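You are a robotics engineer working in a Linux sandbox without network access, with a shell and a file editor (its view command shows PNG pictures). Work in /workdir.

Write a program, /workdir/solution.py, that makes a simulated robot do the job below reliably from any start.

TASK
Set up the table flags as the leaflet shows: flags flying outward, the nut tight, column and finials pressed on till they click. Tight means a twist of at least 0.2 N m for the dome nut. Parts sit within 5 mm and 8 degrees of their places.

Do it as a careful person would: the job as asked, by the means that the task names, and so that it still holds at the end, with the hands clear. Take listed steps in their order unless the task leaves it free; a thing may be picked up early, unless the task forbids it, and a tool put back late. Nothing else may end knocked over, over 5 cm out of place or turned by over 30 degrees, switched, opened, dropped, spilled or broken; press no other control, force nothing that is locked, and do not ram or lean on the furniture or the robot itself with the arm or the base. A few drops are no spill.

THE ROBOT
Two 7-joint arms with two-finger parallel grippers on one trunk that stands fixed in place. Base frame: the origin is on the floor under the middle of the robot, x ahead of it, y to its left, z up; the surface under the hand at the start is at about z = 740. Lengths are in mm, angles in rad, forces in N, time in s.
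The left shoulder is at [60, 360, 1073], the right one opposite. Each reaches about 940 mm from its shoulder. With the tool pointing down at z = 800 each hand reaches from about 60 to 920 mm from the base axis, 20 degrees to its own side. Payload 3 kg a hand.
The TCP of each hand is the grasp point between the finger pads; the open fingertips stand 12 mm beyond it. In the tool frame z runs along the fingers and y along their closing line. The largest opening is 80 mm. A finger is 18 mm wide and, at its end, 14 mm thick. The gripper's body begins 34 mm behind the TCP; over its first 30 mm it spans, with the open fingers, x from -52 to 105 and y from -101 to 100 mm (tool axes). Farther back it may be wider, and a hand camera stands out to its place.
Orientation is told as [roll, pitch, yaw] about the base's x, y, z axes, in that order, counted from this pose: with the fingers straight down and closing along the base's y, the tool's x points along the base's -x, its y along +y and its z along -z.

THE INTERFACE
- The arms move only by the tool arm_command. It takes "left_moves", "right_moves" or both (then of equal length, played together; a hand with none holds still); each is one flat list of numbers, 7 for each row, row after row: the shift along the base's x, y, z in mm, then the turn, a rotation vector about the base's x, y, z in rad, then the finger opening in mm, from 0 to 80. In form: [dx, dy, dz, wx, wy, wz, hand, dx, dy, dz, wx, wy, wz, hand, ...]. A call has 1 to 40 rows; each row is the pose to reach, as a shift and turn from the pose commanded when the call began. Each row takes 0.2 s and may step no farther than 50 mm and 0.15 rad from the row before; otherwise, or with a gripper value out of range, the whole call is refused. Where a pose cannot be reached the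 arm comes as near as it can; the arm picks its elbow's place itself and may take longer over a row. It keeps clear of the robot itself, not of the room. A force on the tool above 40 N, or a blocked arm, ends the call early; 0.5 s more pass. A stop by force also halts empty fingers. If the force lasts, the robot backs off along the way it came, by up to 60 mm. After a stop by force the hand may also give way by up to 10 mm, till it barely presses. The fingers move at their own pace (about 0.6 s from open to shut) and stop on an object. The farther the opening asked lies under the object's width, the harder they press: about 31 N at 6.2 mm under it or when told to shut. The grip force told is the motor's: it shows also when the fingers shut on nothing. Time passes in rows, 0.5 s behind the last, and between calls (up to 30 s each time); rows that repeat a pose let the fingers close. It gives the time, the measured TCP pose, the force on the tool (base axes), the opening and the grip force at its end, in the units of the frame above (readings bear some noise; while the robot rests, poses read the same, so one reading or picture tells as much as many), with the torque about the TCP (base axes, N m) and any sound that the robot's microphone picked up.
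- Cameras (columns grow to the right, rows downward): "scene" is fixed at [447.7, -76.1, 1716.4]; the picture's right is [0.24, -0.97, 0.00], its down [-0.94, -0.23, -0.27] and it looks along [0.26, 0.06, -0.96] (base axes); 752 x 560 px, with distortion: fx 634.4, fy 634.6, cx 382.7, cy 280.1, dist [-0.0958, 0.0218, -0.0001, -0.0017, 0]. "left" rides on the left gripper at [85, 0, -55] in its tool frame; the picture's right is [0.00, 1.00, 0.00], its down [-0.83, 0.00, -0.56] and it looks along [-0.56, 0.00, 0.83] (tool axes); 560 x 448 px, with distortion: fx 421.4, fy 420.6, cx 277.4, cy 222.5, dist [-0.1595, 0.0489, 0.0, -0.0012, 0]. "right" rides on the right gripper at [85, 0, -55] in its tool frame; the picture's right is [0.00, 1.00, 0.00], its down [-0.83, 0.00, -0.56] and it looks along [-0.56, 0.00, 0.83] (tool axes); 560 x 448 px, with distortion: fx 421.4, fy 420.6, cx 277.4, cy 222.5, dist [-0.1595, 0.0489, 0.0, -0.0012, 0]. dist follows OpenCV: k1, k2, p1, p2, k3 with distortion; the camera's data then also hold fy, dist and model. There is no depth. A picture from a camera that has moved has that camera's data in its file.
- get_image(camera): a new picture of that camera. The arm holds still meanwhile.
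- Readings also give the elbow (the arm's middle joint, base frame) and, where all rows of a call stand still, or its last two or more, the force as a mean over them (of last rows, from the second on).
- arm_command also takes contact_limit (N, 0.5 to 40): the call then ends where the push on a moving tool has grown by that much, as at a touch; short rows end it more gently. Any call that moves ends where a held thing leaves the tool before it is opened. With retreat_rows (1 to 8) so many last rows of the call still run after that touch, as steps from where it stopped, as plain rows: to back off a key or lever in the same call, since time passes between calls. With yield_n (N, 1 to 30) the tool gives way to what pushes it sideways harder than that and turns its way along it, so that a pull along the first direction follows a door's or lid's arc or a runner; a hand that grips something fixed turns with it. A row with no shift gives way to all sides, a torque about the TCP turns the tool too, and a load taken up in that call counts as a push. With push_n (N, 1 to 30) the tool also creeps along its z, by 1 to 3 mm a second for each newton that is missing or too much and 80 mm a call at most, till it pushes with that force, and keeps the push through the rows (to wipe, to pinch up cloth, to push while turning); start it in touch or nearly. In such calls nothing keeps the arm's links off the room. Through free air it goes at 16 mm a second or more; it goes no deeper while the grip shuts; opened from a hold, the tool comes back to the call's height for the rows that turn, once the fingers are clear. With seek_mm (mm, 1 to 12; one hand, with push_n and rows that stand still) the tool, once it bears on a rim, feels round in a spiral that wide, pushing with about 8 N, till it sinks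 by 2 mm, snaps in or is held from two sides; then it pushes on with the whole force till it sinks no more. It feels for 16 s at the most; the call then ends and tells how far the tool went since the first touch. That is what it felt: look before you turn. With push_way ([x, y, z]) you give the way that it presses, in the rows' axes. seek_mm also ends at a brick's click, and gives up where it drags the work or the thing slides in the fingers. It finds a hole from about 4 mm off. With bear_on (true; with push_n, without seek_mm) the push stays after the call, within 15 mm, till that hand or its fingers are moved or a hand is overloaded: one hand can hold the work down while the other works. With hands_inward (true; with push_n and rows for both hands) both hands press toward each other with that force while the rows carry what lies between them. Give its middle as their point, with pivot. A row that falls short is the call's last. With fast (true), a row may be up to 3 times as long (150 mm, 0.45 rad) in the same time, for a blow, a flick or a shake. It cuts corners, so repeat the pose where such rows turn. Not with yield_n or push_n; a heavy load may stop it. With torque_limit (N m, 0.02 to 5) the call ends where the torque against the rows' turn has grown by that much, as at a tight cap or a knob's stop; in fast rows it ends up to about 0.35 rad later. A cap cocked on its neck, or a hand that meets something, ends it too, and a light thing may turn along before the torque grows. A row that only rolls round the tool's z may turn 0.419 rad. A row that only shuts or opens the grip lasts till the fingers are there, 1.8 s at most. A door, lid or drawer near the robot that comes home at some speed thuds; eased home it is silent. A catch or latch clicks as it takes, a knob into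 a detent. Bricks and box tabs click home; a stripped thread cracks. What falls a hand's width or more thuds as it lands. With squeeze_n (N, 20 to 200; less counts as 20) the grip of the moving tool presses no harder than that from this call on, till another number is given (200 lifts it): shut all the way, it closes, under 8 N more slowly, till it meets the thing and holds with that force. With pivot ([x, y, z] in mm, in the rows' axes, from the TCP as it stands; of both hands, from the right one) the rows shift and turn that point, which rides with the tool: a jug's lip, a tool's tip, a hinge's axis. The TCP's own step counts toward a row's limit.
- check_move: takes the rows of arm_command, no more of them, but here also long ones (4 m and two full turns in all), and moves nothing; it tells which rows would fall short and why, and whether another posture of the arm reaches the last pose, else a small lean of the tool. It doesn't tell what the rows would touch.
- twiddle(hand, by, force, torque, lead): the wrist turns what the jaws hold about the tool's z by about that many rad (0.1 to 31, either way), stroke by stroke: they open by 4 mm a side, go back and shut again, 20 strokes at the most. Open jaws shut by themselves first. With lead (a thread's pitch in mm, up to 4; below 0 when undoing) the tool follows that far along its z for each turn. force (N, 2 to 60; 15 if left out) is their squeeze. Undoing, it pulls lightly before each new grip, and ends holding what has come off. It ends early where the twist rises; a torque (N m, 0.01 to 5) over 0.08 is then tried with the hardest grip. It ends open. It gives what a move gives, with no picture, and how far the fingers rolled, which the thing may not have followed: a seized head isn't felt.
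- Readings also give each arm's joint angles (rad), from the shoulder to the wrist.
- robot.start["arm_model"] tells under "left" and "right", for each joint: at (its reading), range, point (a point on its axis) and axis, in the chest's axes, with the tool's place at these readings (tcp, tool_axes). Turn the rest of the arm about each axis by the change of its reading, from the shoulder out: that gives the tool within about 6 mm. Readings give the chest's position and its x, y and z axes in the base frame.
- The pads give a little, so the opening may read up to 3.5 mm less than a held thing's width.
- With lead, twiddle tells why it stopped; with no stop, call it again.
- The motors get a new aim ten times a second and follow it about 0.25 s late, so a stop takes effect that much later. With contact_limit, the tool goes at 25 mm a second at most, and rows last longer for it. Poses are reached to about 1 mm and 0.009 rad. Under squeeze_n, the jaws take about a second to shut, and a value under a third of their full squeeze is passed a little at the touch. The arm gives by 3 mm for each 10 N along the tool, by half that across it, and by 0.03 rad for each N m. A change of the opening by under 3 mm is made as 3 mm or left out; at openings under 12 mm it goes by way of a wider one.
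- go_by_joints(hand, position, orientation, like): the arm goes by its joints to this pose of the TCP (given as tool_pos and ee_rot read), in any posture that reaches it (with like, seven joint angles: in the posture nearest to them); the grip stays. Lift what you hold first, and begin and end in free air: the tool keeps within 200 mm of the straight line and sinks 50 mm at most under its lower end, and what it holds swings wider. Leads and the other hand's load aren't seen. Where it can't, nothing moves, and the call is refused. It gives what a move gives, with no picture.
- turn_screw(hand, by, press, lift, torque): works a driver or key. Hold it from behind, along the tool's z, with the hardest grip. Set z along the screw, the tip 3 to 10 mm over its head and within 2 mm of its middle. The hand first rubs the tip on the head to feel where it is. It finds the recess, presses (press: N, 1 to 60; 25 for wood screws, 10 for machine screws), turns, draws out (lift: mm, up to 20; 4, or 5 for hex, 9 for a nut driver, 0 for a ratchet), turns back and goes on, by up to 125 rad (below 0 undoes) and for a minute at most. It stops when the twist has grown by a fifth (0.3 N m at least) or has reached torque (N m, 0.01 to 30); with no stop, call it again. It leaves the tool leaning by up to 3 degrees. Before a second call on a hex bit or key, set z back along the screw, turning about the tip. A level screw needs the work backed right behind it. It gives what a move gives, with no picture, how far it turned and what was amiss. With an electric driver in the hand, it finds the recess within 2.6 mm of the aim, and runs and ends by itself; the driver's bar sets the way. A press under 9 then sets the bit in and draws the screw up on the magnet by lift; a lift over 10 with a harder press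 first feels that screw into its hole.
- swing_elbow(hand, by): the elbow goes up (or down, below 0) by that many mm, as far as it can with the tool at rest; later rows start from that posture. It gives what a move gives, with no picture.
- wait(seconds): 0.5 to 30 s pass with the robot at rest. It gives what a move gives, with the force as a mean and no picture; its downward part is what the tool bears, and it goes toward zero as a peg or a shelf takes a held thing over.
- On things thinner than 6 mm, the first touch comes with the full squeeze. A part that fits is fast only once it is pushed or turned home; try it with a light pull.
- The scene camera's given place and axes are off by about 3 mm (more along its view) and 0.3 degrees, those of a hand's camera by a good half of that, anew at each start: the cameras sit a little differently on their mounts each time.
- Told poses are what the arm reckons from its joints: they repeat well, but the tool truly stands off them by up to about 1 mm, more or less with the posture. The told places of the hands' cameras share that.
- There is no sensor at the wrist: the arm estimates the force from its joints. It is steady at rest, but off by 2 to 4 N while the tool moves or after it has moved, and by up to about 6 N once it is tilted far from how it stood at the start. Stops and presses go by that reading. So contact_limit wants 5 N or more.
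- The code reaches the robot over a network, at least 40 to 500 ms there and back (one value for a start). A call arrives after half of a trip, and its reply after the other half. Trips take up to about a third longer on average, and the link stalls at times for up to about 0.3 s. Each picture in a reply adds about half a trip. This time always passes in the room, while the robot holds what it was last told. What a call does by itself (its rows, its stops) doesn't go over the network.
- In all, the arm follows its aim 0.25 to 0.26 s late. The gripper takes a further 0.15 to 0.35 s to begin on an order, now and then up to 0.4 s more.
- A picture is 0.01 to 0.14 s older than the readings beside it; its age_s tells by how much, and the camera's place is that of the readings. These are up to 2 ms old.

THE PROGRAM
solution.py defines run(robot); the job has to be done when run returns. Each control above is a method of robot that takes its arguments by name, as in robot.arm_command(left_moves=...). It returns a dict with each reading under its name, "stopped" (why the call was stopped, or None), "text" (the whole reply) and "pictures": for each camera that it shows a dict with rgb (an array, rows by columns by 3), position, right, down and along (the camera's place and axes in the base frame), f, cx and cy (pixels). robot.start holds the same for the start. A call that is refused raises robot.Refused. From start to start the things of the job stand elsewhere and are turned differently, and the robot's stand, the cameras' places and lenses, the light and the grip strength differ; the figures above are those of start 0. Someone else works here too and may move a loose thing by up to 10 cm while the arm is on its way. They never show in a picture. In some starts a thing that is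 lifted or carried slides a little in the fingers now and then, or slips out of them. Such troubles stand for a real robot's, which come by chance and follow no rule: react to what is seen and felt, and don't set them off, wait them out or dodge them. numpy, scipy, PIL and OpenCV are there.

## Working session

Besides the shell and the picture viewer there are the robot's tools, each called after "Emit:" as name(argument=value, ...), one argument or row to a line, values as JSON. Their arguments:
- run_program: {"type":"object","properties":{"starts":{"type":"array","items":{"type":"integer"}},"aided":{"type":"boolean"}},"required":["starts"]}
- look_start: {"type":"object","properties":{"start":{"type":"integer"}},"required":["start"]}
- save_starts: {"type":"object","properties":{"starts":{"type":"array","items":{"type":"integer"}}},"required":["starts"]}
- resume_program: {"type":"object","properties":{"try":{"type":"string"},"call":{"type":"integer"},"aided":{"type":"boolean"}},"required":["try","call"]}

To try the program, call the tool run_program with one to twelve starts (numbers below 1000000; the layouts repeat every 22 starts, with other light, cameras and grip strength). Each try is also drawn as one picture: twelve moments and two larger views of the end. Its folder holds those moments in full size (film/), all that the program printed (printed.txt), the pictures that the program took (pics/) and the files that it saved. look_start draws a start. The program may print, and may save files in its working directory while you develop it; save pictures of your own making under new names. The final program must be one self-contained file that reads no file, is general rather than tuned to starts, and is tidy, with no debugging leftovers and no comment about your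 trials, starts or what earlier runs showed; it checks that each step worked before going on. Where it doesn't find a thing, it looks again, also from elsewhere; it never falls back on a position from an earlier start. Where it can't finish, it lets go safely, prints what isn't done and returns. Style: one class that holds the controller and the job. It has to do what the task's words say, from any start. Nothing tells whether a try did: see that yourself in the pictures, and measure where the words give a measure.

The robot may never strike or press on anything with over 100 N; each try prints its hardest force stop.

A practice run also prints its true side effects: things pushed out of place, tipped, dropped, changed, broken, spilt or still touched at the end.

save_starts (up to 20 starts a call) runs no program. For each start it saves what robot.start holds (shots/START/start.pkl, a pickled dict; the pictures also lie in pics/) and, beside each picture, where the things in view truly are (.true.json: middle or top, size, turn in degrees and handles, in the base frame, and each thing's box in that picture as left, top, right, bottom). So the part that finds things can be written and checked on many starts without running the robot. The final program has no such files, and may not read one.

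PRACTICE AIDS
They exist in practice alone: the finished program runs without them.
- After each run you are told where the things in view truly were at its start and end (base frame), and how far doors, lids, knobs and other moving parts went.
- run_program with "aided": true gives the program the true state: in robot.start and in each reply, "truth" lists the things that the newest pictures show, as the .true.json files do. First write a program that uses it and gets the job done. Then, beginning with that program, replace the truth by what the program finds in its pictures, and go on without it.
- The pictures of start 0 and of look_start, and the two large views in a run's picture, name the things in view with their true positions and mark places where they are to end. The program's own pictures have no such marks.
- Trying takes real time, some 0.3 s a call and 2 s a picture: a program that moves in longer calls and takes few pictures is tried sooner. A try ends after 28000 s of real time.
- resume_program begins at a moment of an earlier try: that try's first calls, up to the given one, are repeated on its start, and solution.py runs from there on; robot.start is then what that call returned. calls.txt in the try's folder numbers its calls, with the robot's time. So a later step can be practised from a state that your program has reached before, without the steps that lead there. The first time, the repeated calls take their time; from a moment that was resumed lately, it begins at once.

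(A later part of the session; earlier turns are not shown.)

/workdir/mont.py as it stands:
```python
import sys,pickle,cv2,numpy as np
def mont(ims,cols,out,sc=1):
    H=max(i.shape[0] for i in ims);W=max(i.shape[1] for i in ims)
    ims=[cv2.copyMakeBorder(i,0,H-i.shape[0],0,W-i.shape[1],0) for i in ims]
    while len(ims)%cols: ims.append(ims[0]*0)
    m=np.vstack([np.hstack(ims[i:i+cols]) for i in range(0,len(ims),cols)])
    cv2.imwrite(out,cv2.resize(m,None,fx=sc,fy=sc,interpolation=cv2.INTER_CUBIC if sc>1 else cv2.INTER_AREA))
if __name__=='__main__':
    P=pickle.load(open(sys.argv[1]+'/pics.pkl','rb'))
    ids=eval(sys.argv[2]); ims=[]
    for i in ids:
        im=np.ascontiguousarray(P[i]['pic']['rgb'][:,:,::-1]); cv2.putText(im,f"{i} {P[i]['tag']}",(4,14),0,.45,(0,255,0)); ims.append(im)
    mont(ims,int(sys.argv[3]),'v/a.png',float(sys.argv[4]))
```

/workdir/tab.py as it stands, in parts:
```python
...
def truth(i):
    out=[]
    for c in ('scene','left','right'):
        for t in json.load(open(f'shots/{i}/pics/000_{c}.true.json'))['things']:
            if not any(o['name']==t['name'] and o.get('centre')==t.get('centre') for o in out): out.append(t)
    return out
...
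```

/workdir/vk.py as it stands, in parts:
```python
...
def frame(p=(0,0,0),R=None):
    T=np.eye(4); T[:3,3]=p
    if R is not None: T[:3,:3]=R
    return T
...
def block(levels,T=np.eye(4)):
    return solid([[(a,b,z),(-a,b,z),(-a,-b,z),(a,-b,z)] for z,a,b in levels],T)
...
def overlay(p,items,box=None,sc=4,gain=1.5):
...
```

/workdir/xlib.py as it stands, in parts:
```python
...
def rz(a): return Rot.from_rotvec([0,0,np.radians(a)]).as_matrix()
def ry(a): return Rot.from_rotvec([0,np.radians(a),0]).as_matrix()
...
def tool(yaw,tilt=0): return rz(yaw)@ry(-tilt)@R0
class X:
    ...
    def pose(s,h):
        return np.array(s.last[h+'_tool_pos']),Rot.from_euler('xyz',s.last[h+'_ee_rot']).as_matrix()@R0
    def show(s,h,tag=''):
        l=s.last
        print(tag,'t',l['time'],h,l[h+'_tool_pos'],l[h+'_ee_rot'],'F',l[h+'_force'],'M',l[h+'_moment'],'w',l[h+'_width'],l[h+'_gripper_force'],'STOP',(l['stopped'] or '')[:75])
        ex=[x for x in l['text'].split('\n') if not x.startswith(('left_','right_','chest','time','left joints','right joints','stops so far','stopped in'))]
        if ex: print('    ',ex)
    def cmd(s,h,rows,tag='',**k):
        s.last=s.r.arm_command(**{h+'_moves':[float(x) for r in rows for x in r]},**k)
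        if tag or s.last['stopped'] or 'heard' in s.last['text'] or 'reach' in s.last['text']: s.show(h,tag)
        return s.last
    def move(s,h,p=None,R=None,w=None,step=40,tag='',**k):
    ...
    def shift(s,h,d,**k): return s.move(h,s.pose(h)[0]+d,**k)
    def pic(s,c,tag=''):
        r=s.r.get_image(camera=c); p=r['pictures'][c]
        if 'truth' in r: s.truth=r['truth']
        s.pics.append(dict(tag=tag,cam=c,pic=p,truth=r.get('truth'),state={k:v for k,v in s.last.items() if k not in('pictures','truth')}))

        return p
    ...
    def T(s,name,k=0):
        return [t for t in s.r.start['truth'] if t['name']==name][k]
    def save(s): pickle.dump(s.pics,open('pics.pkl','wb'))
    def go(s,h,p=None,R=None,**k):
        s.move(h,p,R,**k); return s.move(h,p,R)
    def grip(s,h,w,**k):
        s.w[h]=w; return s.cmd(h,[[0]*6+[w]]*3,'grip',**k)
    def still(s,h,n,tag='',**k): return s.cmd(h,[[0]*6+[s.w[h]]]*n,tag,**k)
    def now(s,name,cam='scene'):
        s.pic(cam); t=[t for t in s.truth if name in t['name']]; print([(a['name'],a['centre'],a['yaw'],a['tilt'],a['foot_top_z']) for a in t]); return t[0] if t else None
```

View /workdir/v/a.png

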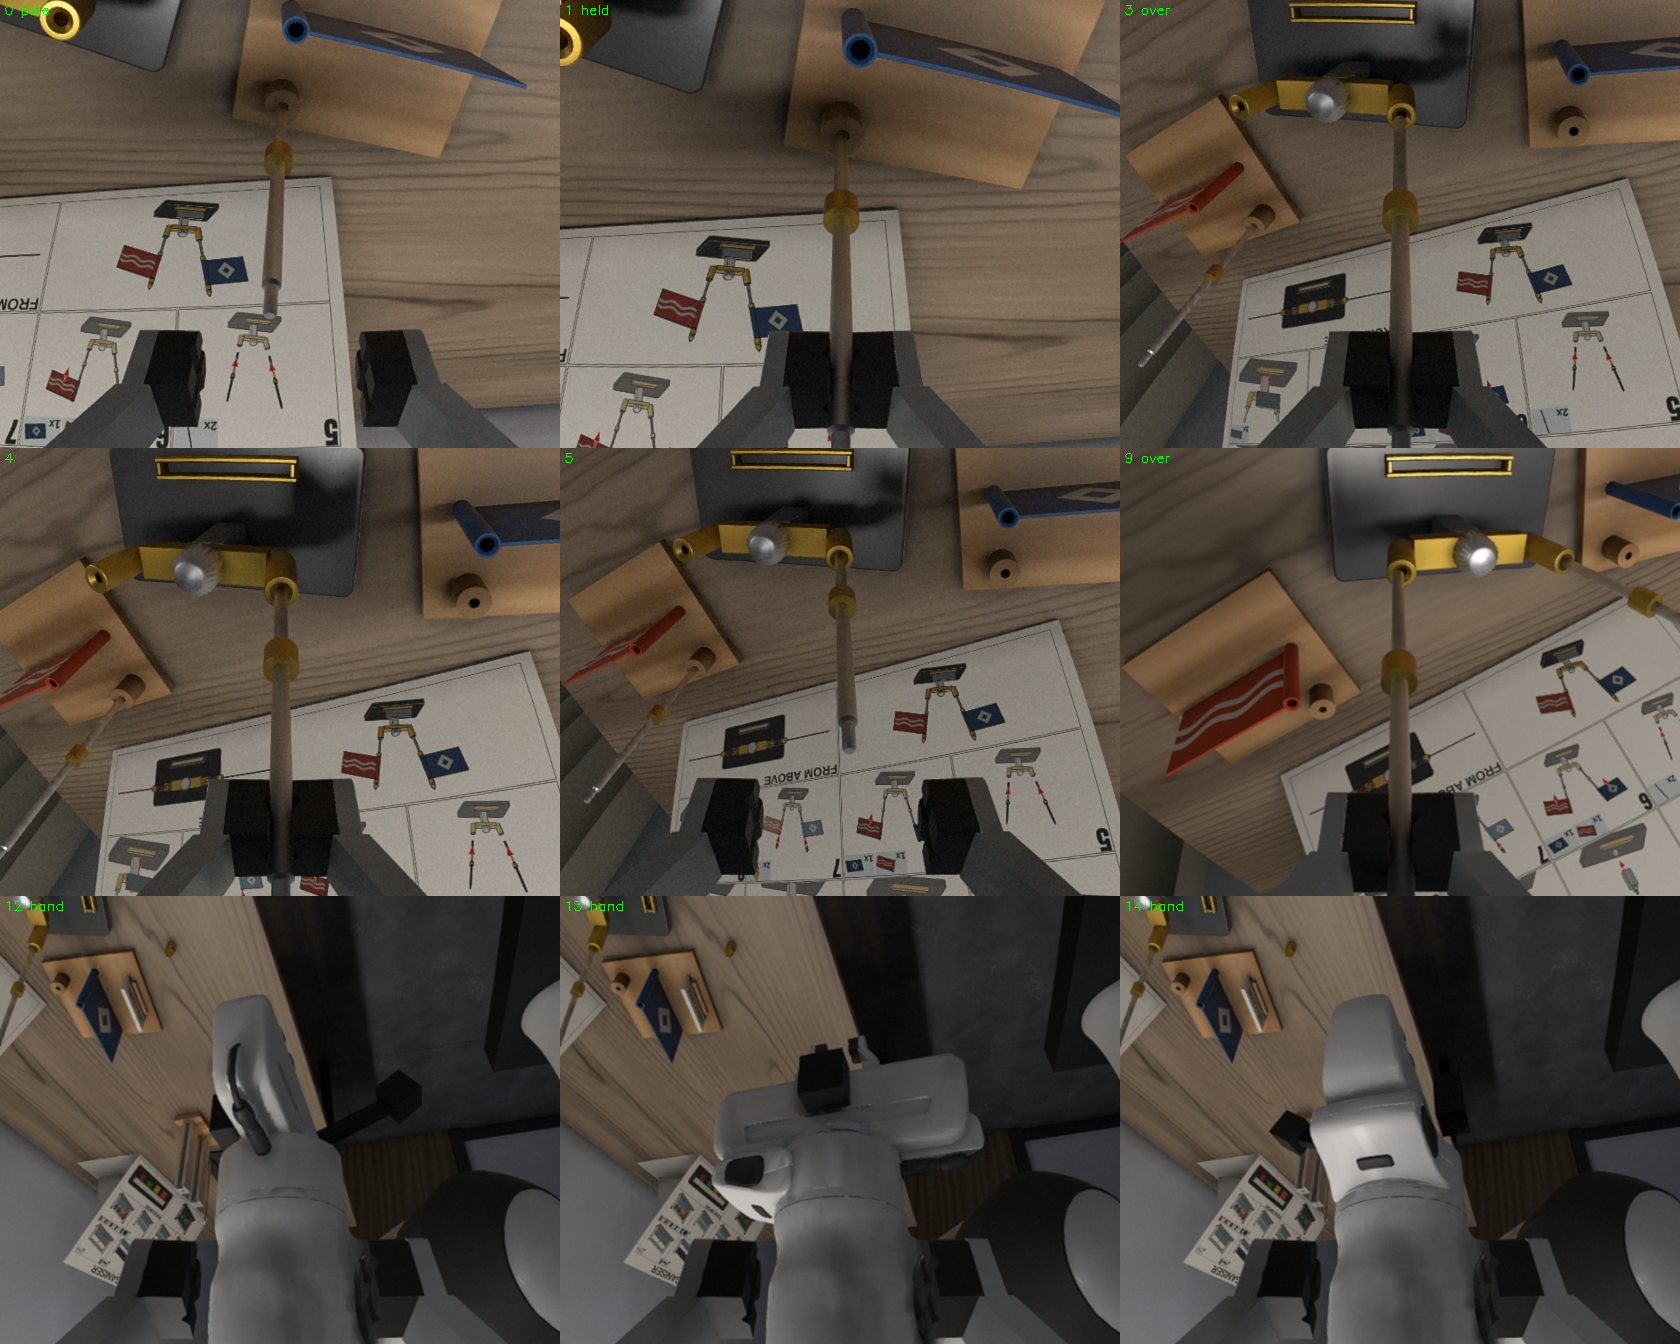

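```bash
cd /workdir; cat xlib.py > solution.py; cat >> solution.py <<'E'
def run(robot):
    x=X(robot)
    try:
        L,R='left','right'
        x.w[L]=40;x.w[R]=40
        c=np.array([726,-50,803.]); a=-111.5
        J=((L,-1,[808,89],[764,150],79,[634,97]),(R,1,[822,-203],[772,-256],-85,[571,-263]))
        for h,s,pp,fl,fy,fin in J:
            Q=rz(a)@ry(13*s); ax=Q[:,2]; foot=c+rz(a)@[44.7*s,0,5.5]; tip=foot+190*ax
            g=np.array([*fl,818])+rz(fy)@[-55,0,0]
            x.move(h,[600,-300*s,1100],tool(fy%180));x.move(h,g+[0,0,240]);
            # lean away from the standing pole
            x.go(h,g+[0,0,50]); x.pic(h,'flag'); x.go(h,g); x.grip(h,0); x.pic(h,'held')
            x.shift(h,[0,0,50]);x.shift(h,[0,0,220]); Rt=Q@tool(180); x.go(h,tip+ax*(66+20),Rt); x.go(h,tip+ax*(66+5),Rt); x.now('flag',h)
            x.move(h,tip+ax*(66-95),contact_limit=6,step=4,tag='touch'); print('depth',66-(x.pose(h)[0]-tip)@ax)
            x.grip(h,40); x.shift(h,ax*50); x.now('flag',h); x.move(h,[600,-300*s,1100],tool(0))
    finally: x.save()
E
python3 - <<'E'
import numpy as np
from xlib import *
c=np.array([726,-50,803.]); a=-111.5
for s,fl,fy in((-1,[764,150],79),(1,[772,-256],-85)):
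    Q=rz(a)@ry(13*s); ax=Q[:,2]; foot=c+rz(a)@[44.7*s,0,5.5]; print(foot+190*ax,np.array([*fl,818])+rz(fy)@[-55,0,0])
E
```

```text
[758.04712393  31.35636374 993.63031231] [753.50550525  96.01050491 818.        ]
[ 693.95287607 -131.35636374  993.63031231] [ 767.20643415 -201.2092916   818.        ]
```

```bash
cd /workdir; cat xlib.py > solution.py; cat >> solution.py <<'E'
def run(robot):
    x=X(robot)
    try:
        L,R='left','right'
        x.w[L]=40;x.w[R]=40
        c=np.array([726,-50,803.]); a=-111.5
        J=((L,-1,[808,89],[764,150],79,[634,97]),(R,1,[822,-203],[772,-256],-85,[571,-263]))
        for h,s,pp,fl,fy,fin in J:
            Q=rz(a)@ry(13*s); ax=Q[:,2]; foot=c+rz(a)@[44.7*s,0,5.5]; tip=foot+190*ax
            g=np.array([*fl,818])+rz(fy)@[-55,0,0]
            x.move(h,[600,-300*s,1100],tool(fy+180,15));x.move(h,g+[0,0,240]);
            x.go(h,g+[0,0,50]); x.pic(h,'flag'); x.go(h,g); x.grip(h,0); x.pic(h,'held')
            x.shift(h,[0,0,50]);x.shift(h,[0,0,220]); Rt=Q@tool(90+90*s,15); x.go(h,tip+ax*(66+20),Rt); x.go(h,tip+ax*(66+5),Rt); x.now(' flag',h)
            x.move(h,tip+ax*(66-95),contact_limit=6,step=4,tag='touch'); print('depth',66-(x.pose(h)[0]-tip)@ax)
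            x.grip(h,40); x.shift(h,ax*50); x.now(' flag',h); x.move(h,[600,-300*s,1100],tool(0))
        for h,s,pp,fl,fy,fin in J:
            Q=rz(a)@ry(13*s); ax=Q[:,2]; foot=c+rz(a)@[44.7*s,0,5.5]; tip=foot+190*ax
            g=np.array([*fin,755.]); x.move(h,g+[0,0,300]); x.go(h,g+[0,0,40]); x.go(h,g); x.grip(h,0); x.shift(h,[0,0,300])
            Rt=Q@tool(90); x.go(h,tip+ax*(15+20),Rt); x.pic(h,'fin');x.go(h,tip+ax*(15+4),Rt); x.pic(h,'fin')
            x.move(h,tip+ax*(15-16),contact_limit=6,step=2,tag='touch'); print('depth',15-(x.pose(h)[0]-tip)@ax)
            for k in range(6):
                r=x.cmd(h,[[*(-ax*1.5),0,0,0,0]]*3,'press')
                if np.dot(r[h+'_force'],ax)>22: break
            x.cmd(h,[[*(ax*5),0,0,0,0]]*3,'back')
            x.grip(h,40); x.shift(h,ax*50); x.now('finial',h); x.move(h,[600,-300*s,1100],tool(0))
    finally: x.save()
E
```

```text
(no output)
```

Emit:
resume_program(
  try="009_start0",
  call=194,
  aided=true,
)

```text
start 0: the program ran to its end; ended at 638 s after 92 calls; force stops 0; side effects: none; picture: runs/010_start0/film.png
truly, at the start (base frame, mm): flag stand base middle [743.0, -61.0, 756.0], turned -142.0 degrees; two socket yoke middle [632.0, -236.0, 760.0], turned -66.0 degrees; flag pole middle [808.0, 89.0, 847.0], turned -101.0 degrees; blue flag middle [764.0, 150.0, 789.0], turned 79.0 degrees; flag pole middle [822.0, -203.0, 847.0], turned -85.0 degrees; red flag middle [772.0, -256.0, 789.0], turned -85.0 degrees; welcome sign middle [717.0, 154.0, 770.0], turned -101.0 degrees; square column middle [526.0, 90.0, 773.0], turned 148.0 degrees; dome nut middle [621.0, 159.0, 750.0], turned 22.0 degrees; spear finial middle [634.0, 97.0, 755.0], turned -100.0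 degrees; spear finial middle [571.0, -263.0, 755.0], turned 167.0 degrees; flag holder middle [768.0, 144.0, 763.0], turned -101.0 degrees; flag holder middle [777.0, -250.0, 763.0], turned -85.0 degrees; thumb nut middle [655.0, 480.0, 748.0], turned 180.0 degrees; grooved post middle [775.0, 481.0, 834.0], turned -90.0 degrees
truly, at the end (base frame, mm): flag stand base middle [714.0, -46.0, 756.0], turned -112.0 degrees; two socket yoke middle [726.0, -50.0, 824.0], turned 69.0 degrees; flag pole middle [750.0, 11.0, 902.0], turned -123.0 degrees; blue flag middle [773.0, 69.0, 930.0], turned 69.0 degrees; flag pole middle [702.0, -111.0, 902.0], turned -106.0 degrees; red flag middle [680.0, -170.0, 930.0], turned -111.0 degrees; welcome sign middle [717.0, 154.0, 770.0], turned -101.0 degrees; square column middle [726.0, -50.0, 791.0], turned 69.0 degrees; dome nut middle [726.0, -50.0, 825.0], turned -12.0 degrees; spear finial middle [758.0, 32.0, 1000.0], turned -122.0 degrees; spear finial middle [695.0, -132.0, 998.0], turned 144.0 degrees; grooved post middle [775.0, 481.0, 834.0], turned -90.0 degrees; flag holder middle [777.0, -250.0, 763.0], turned -85.0 degrees; thumb nut middle [655.0, 480.0, 748.0], turned 180.0 degrees; grooved post middle [775.0, 546.0, 834.0], turned -90.0 degrees; flag holder middle [768.0, 144.0, 763.0], turned -101.0 degrees
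ft [758.2, 32.3, 998.2] [-0.232, -0.001, -0.373] F [3.1, 1.5, 4.8] M [-0.16, 0.12, -0.16] w 12.8 30.6 STOP 
press t 586.0 left [758.3, 32.3, 998.1] [-0.232, -0.003, -0.373] F [3.1, 1.7, 8.1] M [-0.13, 0.15, -0.15] w 12.8 31.3 STOP 
press t 587.3 left [758.7, 32.0, 998.1] [-0.232, -0.005, -0.373] F [3.6, 2.1, 10.1] M [-0.12, 0.23, -0.16] w 12.8 31.2 STOP 
press t 588.6 left [759.3, 32.2, 997.9] [-0.232, -0.005, -0.373] F [2.8, 2.6, 11.2] M [-0.25, 0.16, -0.17] w 12.8 31.0 STOP 
press t 589.9 left [759.3, 32.1, 997.9] [-0.232, -0.007, -0.373] F [3.0, 3.1, 13.9] M [-0.24, 0.15, -0.15] w 12.8 31.4 STOP 
back t 591.2 left [758.6, 32.5, 997.9] [-0.232, -0.004, -0.373] F [2.9, 1.3, 8.0] M [-0.18, 0.15, -0.17] w 12.8 31.2 STOP 
grip t 593.3 left [758.6, 32.4, 998.1] [-0.232, -0.004, -0.373] F [2.6, 0.7, 1.5] M [-0.2, 0.12, -0.18] w 40.0 0.1 STOP 
[('spear finial', [758.0, 32.0, 1000.0], -122.0, 13, [983.0, 1017.0]), ('spear finial', [571.0, -263.0, 755.0], 167.0, 0, [740.0, 771.0])]
grip t 609.2 right [571.2, -263.2, 755.2] [0.003, 0.002, 0.005] F [-2.1, 0.0, 1.4] M [0.0, -0.33, 0.11] w 12.8 30.6 STOP 
touch t 622.3 right [694.0, -132.4, 999.3] [0.232, 0.005, -0.375] F [-1.2, 0.7, 1.3] M [0.01, -0.21, 0.01] w 12.8 31.1 STOP stopped in row 11 (right hand): the force on the tool changed by as much as
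depth 9.261079749546326
press t 623.6 right [694.0, -132.5, 999.2] [0.232, 0.004, -0.377] F [-1.3, 0.5, 3.8] M [0.0, -0.2, 0.0] w 12.8 31.0 STOP 
press t 624.9 right [694.3, -132.8, 999.1] [0.234, 0.004, -0.377] F [-1.7, 0.4, 5.6] M [-0.02, -0.22, 0.0] w 12.8 30.7 STOP 
press t 626.2 right [694.5, -132.5, 999.1] [0.234, 0.002, -0.377] F [-1.8, -0.5, 7.0] M [-0.01, -0.18, 0.0] w 12.8 31.0 STOP 
press t 627.4 right [694.8, -132.2, 998.8] [0.236, 0.002, -0.377] F [-1.3, -1.2, 10.9] M [-0.09, -0.03, 0.08] w 12.8 30.8 STOP 
press t 628.7 right [695.3, -132.2, 998.7] [0.236, 0.0, -0.377] F [-1.6, -1.3, 12.6] M [-0.05, -0.08, 0.03] w 12.8 31.1 STOP 
press t 630.0 right [694.8, -131.9, 997.7] [0.236, 0.0, -0.377] F [-2.4, -2.5, 14.3] M [-0.11, -0.14, 0.05] w 12.4 30.9 STOP 
     ['heard: snap']
back t 631.3 right [694.0, -132.7, 997.6] [0.232, 0.004, -0.377] F [-1.0, -0.1, 6.1] M [-0.18, -0.13, 0.06] w 12.4 31.2 STOP 
grip t 633.4 right [694.0, -132.6, 997.7] [0.23, 0.005, -0.375] F [-0.7, 0.8, 0.7] M [-0.12, -0.14, 0.01] w 39.6 0.1 STOP 
[('spear finial', [758.0, 32.0, 1000.0], -122.0, 13, [983.0, 1017.0]), ('spear finial', [695.0, -132.0, 998.0], 144.0, 13, [981.0, 1015.0])]
```

```bash
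cd /workdir; d=$(ls -d runs/*|tail -1); echo $d; python3 mont.py $d "[0,1,2,3,6,7,8,9,10,11,12,13]" 4 .85; tail -1 $d/calls.txt; head -12 $d/printed.txt
```

```text
runs/010_start0
286 637.9 s arm_command
grip t 490.1 left [753.2, 96.3, 817.8] [0.0, -0.262, -1.763] F [1.4, -0.1, 0.9] M [-0.08, 0.06, 0.02] w 11.6 31.5 STOP 
[('blue flag', [781.0, 90.0, 1022.0], 69.0, 13, [972.0, 1073.0]), ('red flag', [772.0, -256.0, 789.0], -85.0, 0, [752.0, 827.0])]
touch t 507.0 left [755.8, 25.9, 970.7] [-0.002, -0.49, -1.941] F [0.5, 1.4, 0.1] M [-0.26, -0.07, -0.03] w 11.6 30.5 STOP stopped in row 25 (left hand): the force on the tool changed by as much as 
depth 89.66988192845233
grip t 508.6 left [755.9, 26.0, 970.7] [-0.002, -0.49, -1.941] F [0.5, 1.2, -0.3] M [-0.24, -0.07, -0.03] w 39.6 0.0 STOP 
[('blue flag', [773.0, 69.0, 930.0], 69.0, 14, [879.0, 981.0]), ('red flag', [772.0, -256.0, 789.0], -85.0, 0, [752.0, 827.0])]
grip t 532.4 right [767.0, -201.2, 818.0] [-0.002, -0.26, 1.658] F [-0.1, 0.9, 1.4] M [-0.04, -0.12, 0.08] w 11.6 30.9 STOP 
[('blue flag', [773.0, 69.0, 930.0], 69.0, 14, [879.0, 981.0]), ('red flag', [672.0, -190.0, 1022.0], -111.0, 13, [972.0, 1073.0])]
touch t 549.5 right [696.4, -126.6, 970.9] [-0.005, -0.487, 1.196] F [-1.1, -0.7, 2.2] M [-0.01, -0.14, 0.12] w 11.6 31.0 STOP stopped in row 25 (right hand): the force on the tool changed by as much as
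depth 89.344987993941
grip t 551.1 right [696.3, -126.5, 970.9] [-0.005, -0.485, 1.196] F [-0.9, -0.7, 2.0] M [-0.01, -0.13, 0.13] w 39.6 0.0 STOP 
[('blue flag', [773.0, 69.0, 930.0], 69.0, 14, [879.0, 981.0]), ('red flag', [680.0, -170.0, 930.0], -111.0, 14, [879.0, 981.0])]
```

View /workdir/v/a.png

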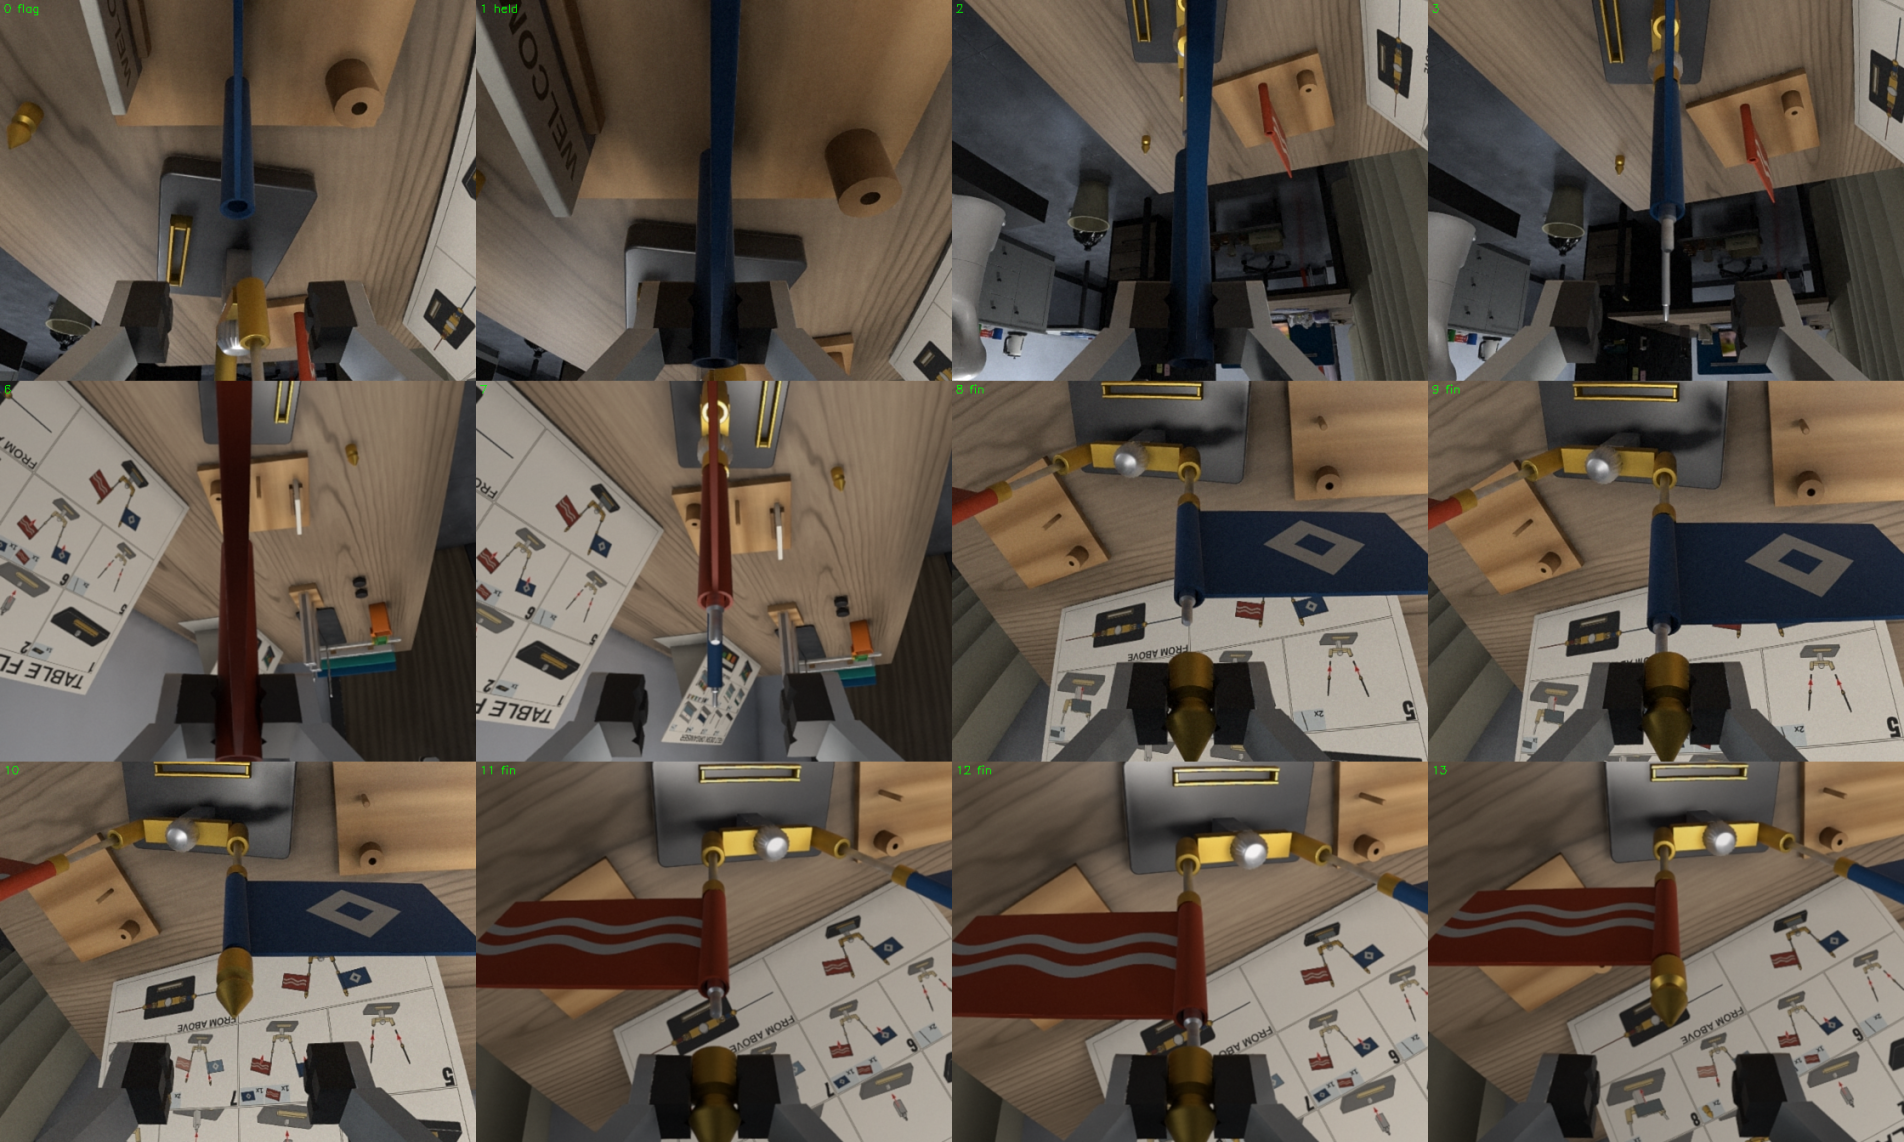

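```bash
cd /workdir; cat xlib.py > solution.py; cat >> solution.py <<'E'
def run(robot):
    x=X(robot)
    try:
        L,R='left','right'
        x.w[L]=30;x.w[R]=40
        c=np.array([726,-50,740.]); a=-111.5
        g=np.array([717,154,792.]);h=L
        x.move(h,[660,250,1100],tool(-101)); x.move(h,[660,250,900]); x.go(h,g+[0,0,40]); x.pic(h); x.go(h,g); x.grip(h,0); x.pic(h)
        x.shift(h,[0,0,50]); x.move(h,[560,160,860]); t=c+rz(a)@[0,-45,58]
        x.move(h,c+rz(a)@[0,-190,140],tool(a)); x.move(h,t+[0,0,80]); x.go(h,t+[0,0,16],tool(a)); x.pic(h,'over'); x.now('sign')
        x.move(h,t+[0,0,-2],contact_limit=6,step=2,tag='touch'); x.now('sign',h)
        x.grip(h,20); x.shift(h,[0,0,60]); x.now('sign',h); x.move(h,c+rz(a)@[0,-190,140]); x.move(h,[500,50,900],tool(-21,30)); x.pic(h); x.move(h,[500,300,1100],tool(0))
    finally: x.save()
E
```

```text
(no output)
```

Emit:
resume_program(
  try="010_start0",
  call=286,
  aided=true,
)

```text
start 0: the program ran to its end; ended at 685 s after 26 calls; force stops 0; side effects: none; picture: runs/011_start0/film.png
truly, at the start (base frame, mm): flag stand base middle [743.0, -61.0, 756.0], turned -142.0 degrees; two socket yoke middle [632.0, -236.0, 760.0], turned -66.0 degrees; flag pole middle [808.0, 89.0, 847.0], turned -101.0 degrees; blue flag middle [764.0, 150.0, 789.0], turned 79.0 degrees; flag pole middle [822.0, -203.0, 847.0], turned -85.0 degrees; red flag middle [772.0, -256.0, 789.0], turned -85.0 degrees; welcome sign middle [717.0, 154.0, 770.0], turned -101.0 degrees; square column middle [526.0, 90.0, 773.0], turned 148.0 degrees; dome nut middle [621.0, 159.0, 750.0], turned 22.0 degrees; spear finial middle [634.0, 97.0, 755.0], turned -100.0 degrees; spear finial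 middle [571.0, -263.0, 755.0], turned 167.0 degrees; flag holder middle [768.0, 144.0, 763.0], turned -101.0 degrees; flag holder middle [777.0, -250.0, 763.0], turned -85.0 degrees; thumb nut middle [655.0, 480.0, 748.0], turned 180.0 degrees; grooved post middle [775.0, 481.0, 834.0], turned -90.0 degrees
truly, at the end (base frame, mm): flag stand base middle [715.0, -46.0, 756.0], turned -112.0 degrees; two socket yoke middle [726.0, -50.0, 824.0], turned 69.0 degrees; flag pole middle [749.0, 11.0, 902.0], turned -122.0 degrees; blue flag middle [778.0, 66.0, 930.0], turned 61.0 degrees; flag pole middle [702.0, -111.0, 902.0], turned -106.0 degrees; red flag middle [682.0, -170.0, 930.0], turned -108.0 degrees; welcome sign middle [683.0, -34.0, 776.0], turned -112.0 degrees; square column middle [726.0, -50.0, 791.0], turned 69.0 degrees; dome nut middle [726.0, -50.0, 825.0], turned -12.0 degrees; spear finial middle [757.0, 32.0, 1000.0], turned -123.0 degrees; spear finial middle [694.0, -131.0, 999.0], turned 144.0 degrees; flag holder middle [777.0, -250.0, 763.0], turned -85.0 degrees; thumb nut middle [655.0, 480.0, 748.0], turned 180.0 degrees; grooved post middle [775.0, 481.0, 834.0], turned -90.0 degrees
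grip t 654.4 left [717.2, 154.3, 791.9] [0.002, -0.001, -1.766] F [2.1, 0.3, 2.2] M [-0.22, 0.17, -0.13] w 5.2 31.5 STOP 
[('welcome sign', [684.0, -33.0, 792.0], -112.0, 1, [774.0, 811.0])]
touch t 669.4 left [683.8, -33.2, 800.7] [-0.004, 0.002, -1.95] F [0.9, 1.3, -0.1] M [-0.23, 0.0, -0.07] w 5.2 30.5 STOP stopped in row 9 (left hand): the force on the tool changed by as much as w
[('welcome sign', [683.0, -33.0, 779.0], -112.0, 1, [761.0, 797.0])]
grip t 671.4 left [683.1, -33.6, 801.1] [0.002, 0.0, -1.949] F [-4.1, 3.2, 2.2] M [-0.33, -0.26, -0.1] w 19.2 0.1 STOP 
[('welcome sign', [683.0, -34.0, 776.0], -112.0, 0, [758.0, 794.0])]
```

```bash
cd /workdir; d=$(ls -d runs/*|tail -1); echo $d; python3 mont.py $d "[0,2,3,4,5,6]" 3 .8; cp v/a.png v/b.png; cat xlib.py > solution.py; cat >> solution.py <<'E'
def run(robot):
    x=X(robot)
    try:
        L,R='left','right'
        b=x.T('flag stand base'); a=b['yaw']; c=np.array([*b['centre'][:2],773.])
        peg=c+rz(a)@[0,12,0]
        x.move(R,[600,-200,1050],tool(a-180),w=30); x.move(R,peg+[0,0,250])
        x.go(R,peg+[0,0,30]); x.go(R,peg); x.grip(R,0)
        x.shift(R,[0,0,8]); x.still(R,4,'up'); x.now('base',R)
        z=x.pose(R)[0][2]
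        for k in range(1,5):
            x.move(R,[*(c+rz(a+42*k)@[0,12,0])[:2],z],tool(a-180+42*k)); x.show(R); x.now('base',R)
        x.shift(R,[0,0,-8]); x.still(R,4,'down'); x.grip(R,30); x.shift(R,[0,0,50]); x.now('base',R)
        for k in range(10):
            x.cmd(R,[[.3,0,0,0,0,0,30]]*2); print(x.last['right_tool_pos'],x.pic(R)['position'],x.pics[-1]['pic']['along'])
    finally: x.save()
E
```

```text
runs/011_start0
```

Emit:
run_program(
  starts=[1],
  aided=true,
)

```text
start 1: the program ran to its end; ended at 48 s after 43 calls; force stops 1, the hardest at 42 N; side effects: none; picture: runs/012_start1/film.png
truly, at the start (base frame, mm): flag stand base middle [746.0, -20.0, 756.0], turned 102.0 degrees; two socket yoke middle [580.0, -274.0, 760.0], turned 100.0 degrees; flag pole middle [720.0, 171.0, 847.0], turned -105.0 degrees; blue flag middle [680.0, 235.0, 789.0], turned 75.0 degrees; flag pole middle [794.0, -219.0, 847.0], turned -96.0 degrees; red flag middle [735.0, -261.0, 789.0], turned -96.0 degrees; welcome sign middle [634.0, 242.0, 770.0], turned -105.0 degrees; square column middle [545.0, 179.0, 773.0], turned -52.0 degrees; dome nut middle [616.0, 77.0, 750.0], turned -18.0 degrees; spear finial middle [560.0, 49.0, 755.0], turned -106.0 degrees; spear finial middle [569.0, -17.0, 755.0], turned -89.0 degrees; flag holder middle [684.0, 229.0, 763.0], turned -105.0 degrees; flag holder middle [741.0, -256.0, 763.0], turned -96.0 degrees; grooved post middle [775.0, 531.0, 834.0], turned -90.0 degrees; thumb nut middle [655.0, 530.0, 748.0], turned 180.0 degrees
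truly, at the end (base frame, mm): flag stand base middle [683.0, -27.0, 756.0], turned 92.0 degrees; two socket yoke middle [580.0, -274.0, 760.0], turned 100.0 degrees; flag pole middle [720.0, 171.0, 847.0], turned -105.0 degrees; blue flag middle [680.0, 235.0, 789.0], turned 75.0 degrees; flag pole middle [794.0, -219.0, 847.0], turned -96.0 degrees; red flag middle [735.0, -261.0, 789.0], turned -96.0 degrees; welcome sign middle [634.0, 242.0, 770.0], turned -105.0 degrees; square column middle [545.0, 179.0, 773.0], turned -52.0 degrees; dome nut middle [616.0, 77.0, 750.0], turned -18.0 degrees; spear finial middle [560.0, 49.0, 755.0], turned -106.0 degrees; leaflet middle [1009.0, -45.0, 873.0], turned -84.0 degrees; flag holder middle [741.0, -256.0, 763.0], turned -96.0 degrees; flag holder middle [684.0, 229.0, 763.0], turned -105.0 degrees; grooved post middle [775.0, 531.0, 834.0], turned -90.0 degrees; thumb nut middle [655.0, 530.0, 748.0], turned 180.0 degrees
grip t 14.8 right [735.4, -23.8, 781.2] [-0.005, 0.0, -1.363] F [0.1, -1.1, 0.8] M [0.17, -0.23, 0.04] w 10.6 2.2 STOP stopped in row 1 (right hand): the force on the tool passed its limit at 42
up t 17.4 right [734.9, -23.7, 787.1] [-0.003, 0.0, -1.363] F [-0.3, 0.0, -1.0] M [0.09, -0.03, 0.06] w 0.0 32.7 STOP 
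[('flag stand base', [683.0, -27.0, 756.0], 92.0, 0, [740.0, 772.0])]
 t 20.4 right [738.8, -29.3, 787.9] [-0.004, -0.003, -0.63] F [-0.2, -0.8, 0.1] M [-0.01, -0.05, 0.12] w 0.0 32.8 STOP 
[('flag stand base', [683.0, -27.0, 756.0], 92.0, 0, [740.0, 772.0])]
 t 23.4 right [746.9, -32.2, 786.7] [0.002, 0.002, 0.101] F [0.6, 0.6, 0.4] M [0.1, -0.02, 0.24] w 0.0 32.1 STOP 
[('flag stand base', [683.0, -27.0, 756.0], 92.0, 0, [740.0, 772.0])]
 t 26.4 right [755.4, -28.2, 787.3] [-0.001, 0.005, 0.843] F [0.1, 0.3, -0.9] M [0.01, -0.11, 0.13] w 0.0 32.9 STOP 
[('flag stand base', [683.0, -27.0, 756.0], 92.0, 0, [740.0, 772.0])]
 t 29.4 right [757.5, -19.9, 786.7] [0.005, -0.001, 1.569] F [0.7, -1.2, -0.5] M [0.28, -0.07, -0.03] w 0.0 32.7 STOP 
[('flag stand base', [683.0, -27.0, 756.0], 92.0, 0, [740.0, 772.0])]
down t 32.3 right [758.2, -20.1, 779.1] [0.005, -0.002, 1.569] F [0.1, -0.3, 0.0] M [0.18, -0.01, 0.05] w 0.0 32.5 STOP 
grip t 33.9 right [758.2, -20.1, 779.1] [0.005, -0.002, 1.569] F [0.0, -0.5, 0.0] M [0.21, -0.04, 0.06] w 30.0 0.1 STOP 
[('flag stand base', [683.0, -27.0, 756.0], 92.0, 0, [740.0, 772.0])]
[758.5, -19.8, 828.9] [ 757.7 -104.4  883.4] [-0.0036  0.5635 -0.8261]
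[758.5, -19.8, 829.0] [ 757.7 -104.4  883.5] [-0.0035  0.5636 -0.8261]
[758.5, -19.8, 829.0] [ 757.7 -104.4  883.5] [-0.0035  0.5635 -0.8261]
[758.5, -19.8, 829.0] [ 757.7 -104.4  883.5] [-0.0035  0.5635 -0.8261]
[760.0, -19.7, 828.8] [ 758.9 -104.5  883.7] [-0.0038  0.5634 -0.8262]
[760.2, -19.8, 829.1] [ 759.  -104.5  883.8] [-0.0036  0.5635 -0.8261]
[760.2, -19.7, 829.1] [ 759.  -104.5  883.8] [-0.0036  0.5635 -0.8261]
[760.2, -19.7, 829.1] [ 759.  -104.5  883.8] [-0.0036  0.5635 -0.8261]
[760.2, -19.7, 829.1] [ 759.  -104.5  883.8] [-0.0036  0.5635 -0.8261]
[761.1, -19.8, 828.9] [ 760.4 -104.5  883.5] [-0.0036  0.5634 -0.8262]
```

View /workdir/v/b.png

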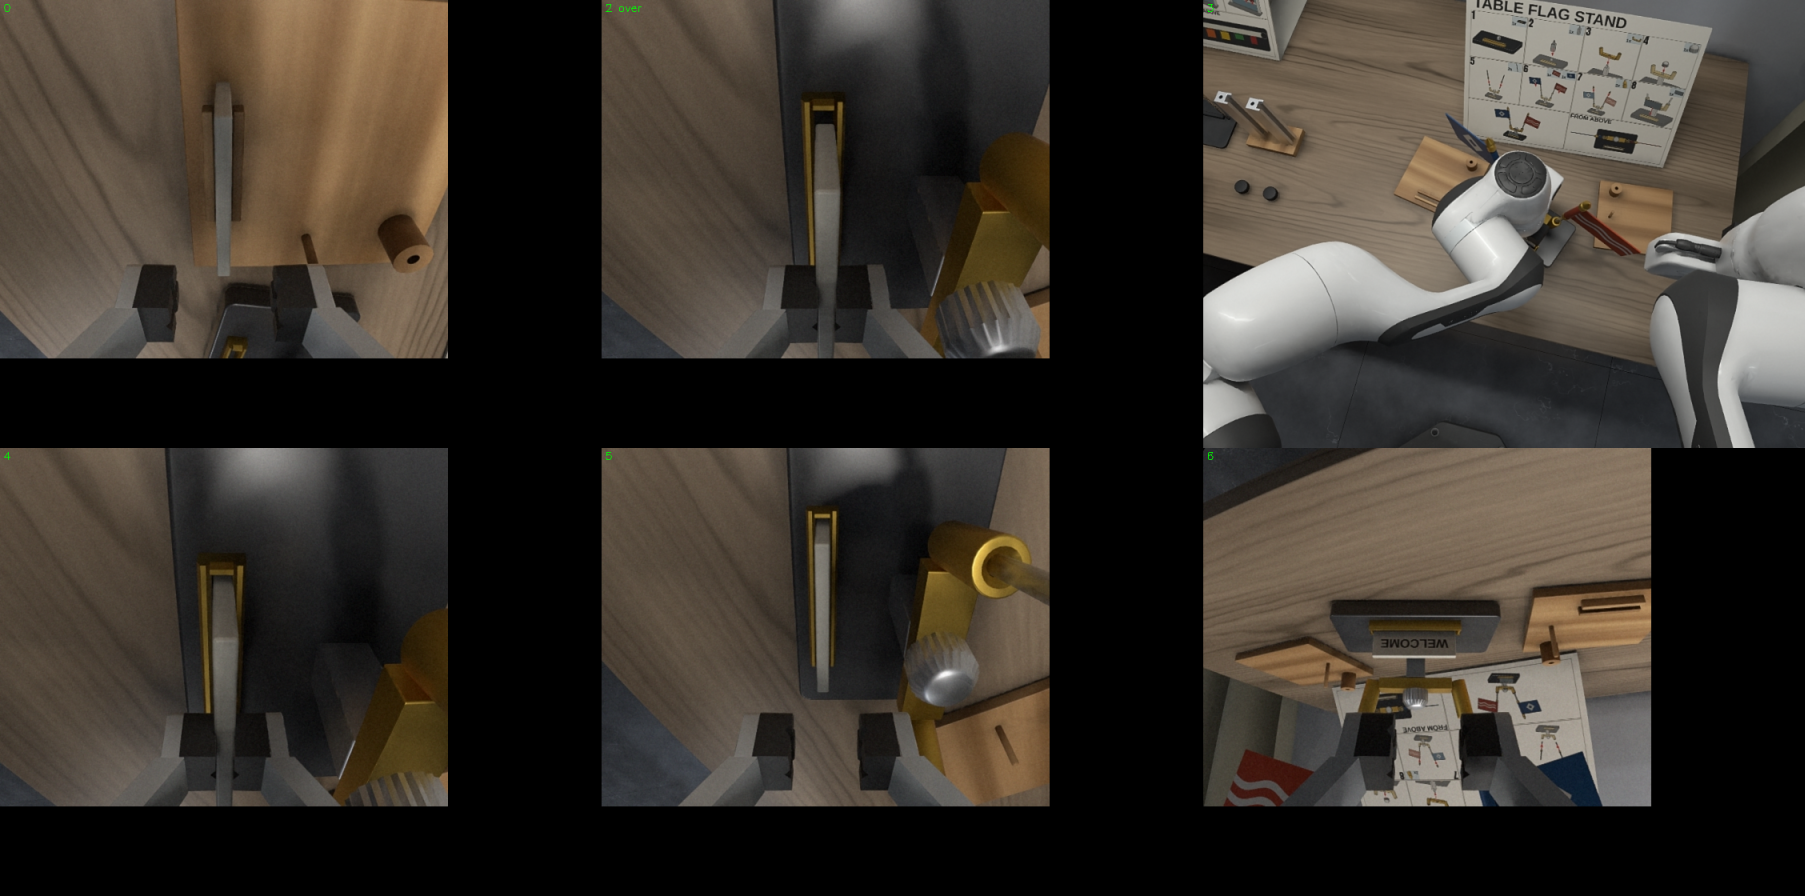

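```bash
cd /workdir; cat > t4.py <<'E'
import pickle,numpy as np,cv2,json
from vk import *
from mont import mont
np.set_printoptions(precision=4,suppress=True,linewidth=200)
R0=np.diag([-1.,1,-1]); A=[];P=[]
for i in range(22):
    s=pickle.load(open(f'shots/{i}/start.pkl','rb'))
    for h in('left','right'):
        p=s['pictures'][h]; R=Rot.from_euler('xyz',s[h+'_ee_rot']).as_matrix()@R0
        A.append([*R.T@(p['position']-s[h+'_tool_pos']),*R.T@p['along']]); P.append(p)
print(np.mean(A,0),np.std(A,0))
a=np.arctan2(85,125); MOUNT=frame([85,0,-55],np.array([[0,1,0],[-np.cos(a),0,-np.sin(a)],[-np.sin(a),0,np.cos(a)]]).T); print(MOUNT)
for p in P:p['T']=MOUNT
F=[block([(-6,9,5.5),(12,9,5.5)],frame([0,s*45.5,0])) for s in(1,-1)]
if __name__=='__main__':
    mont([overlay(P[i],[(F,np.eye(4))],box=(410,310,560,448),sc=4,gain=2.2)[::-1,::-1] for i in(6,12,18)],3,'v/a.png')
    import tab
    print([[t['centre'][1] for t in tab.truth(i) if t['name']=='grooved post'][:1] for i in range(22)])
    for q in pickle.load(open('runs/012_start1/pics.pkl','rb'))+pickle.load(open('runs/006_start0/pics.pkl','rb')):
        for t in q['truth']:
            if t['name']=='leaflet': L=t
    print(L)
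E
python3 t4.py
```

```text
[ 85.2527   0.0703 -54.712   -0.5623   0.0003   0.8269] [0.6442 0.7596 0.1983 0.001  0.0012 0.0007]
[[  0.      -0.8269  -0.5623  85.    ]
 [  1.       0.       0.       0.    ]
 [  0.      -0.5623   0.8269 -55.    ]
 [  0.       0.       0.       1.    ]]
[[481.0], [531.0], [481.0], [], [631.0], [481.0], [581.0], [581.0], [531.0], [531.0], [631.0], [581.0], [481.0], [581.0], [], [], [], [], [], [], [481.0], []]
{'name': 'leaflet', 'centre': [981.0, -75.0, 873.0], 'size': [420.0, 193.0, 265.0], 'yaw': -86.0, 'tilt': 0, 'foot_top_z': [740.0, 1005.0]}
```

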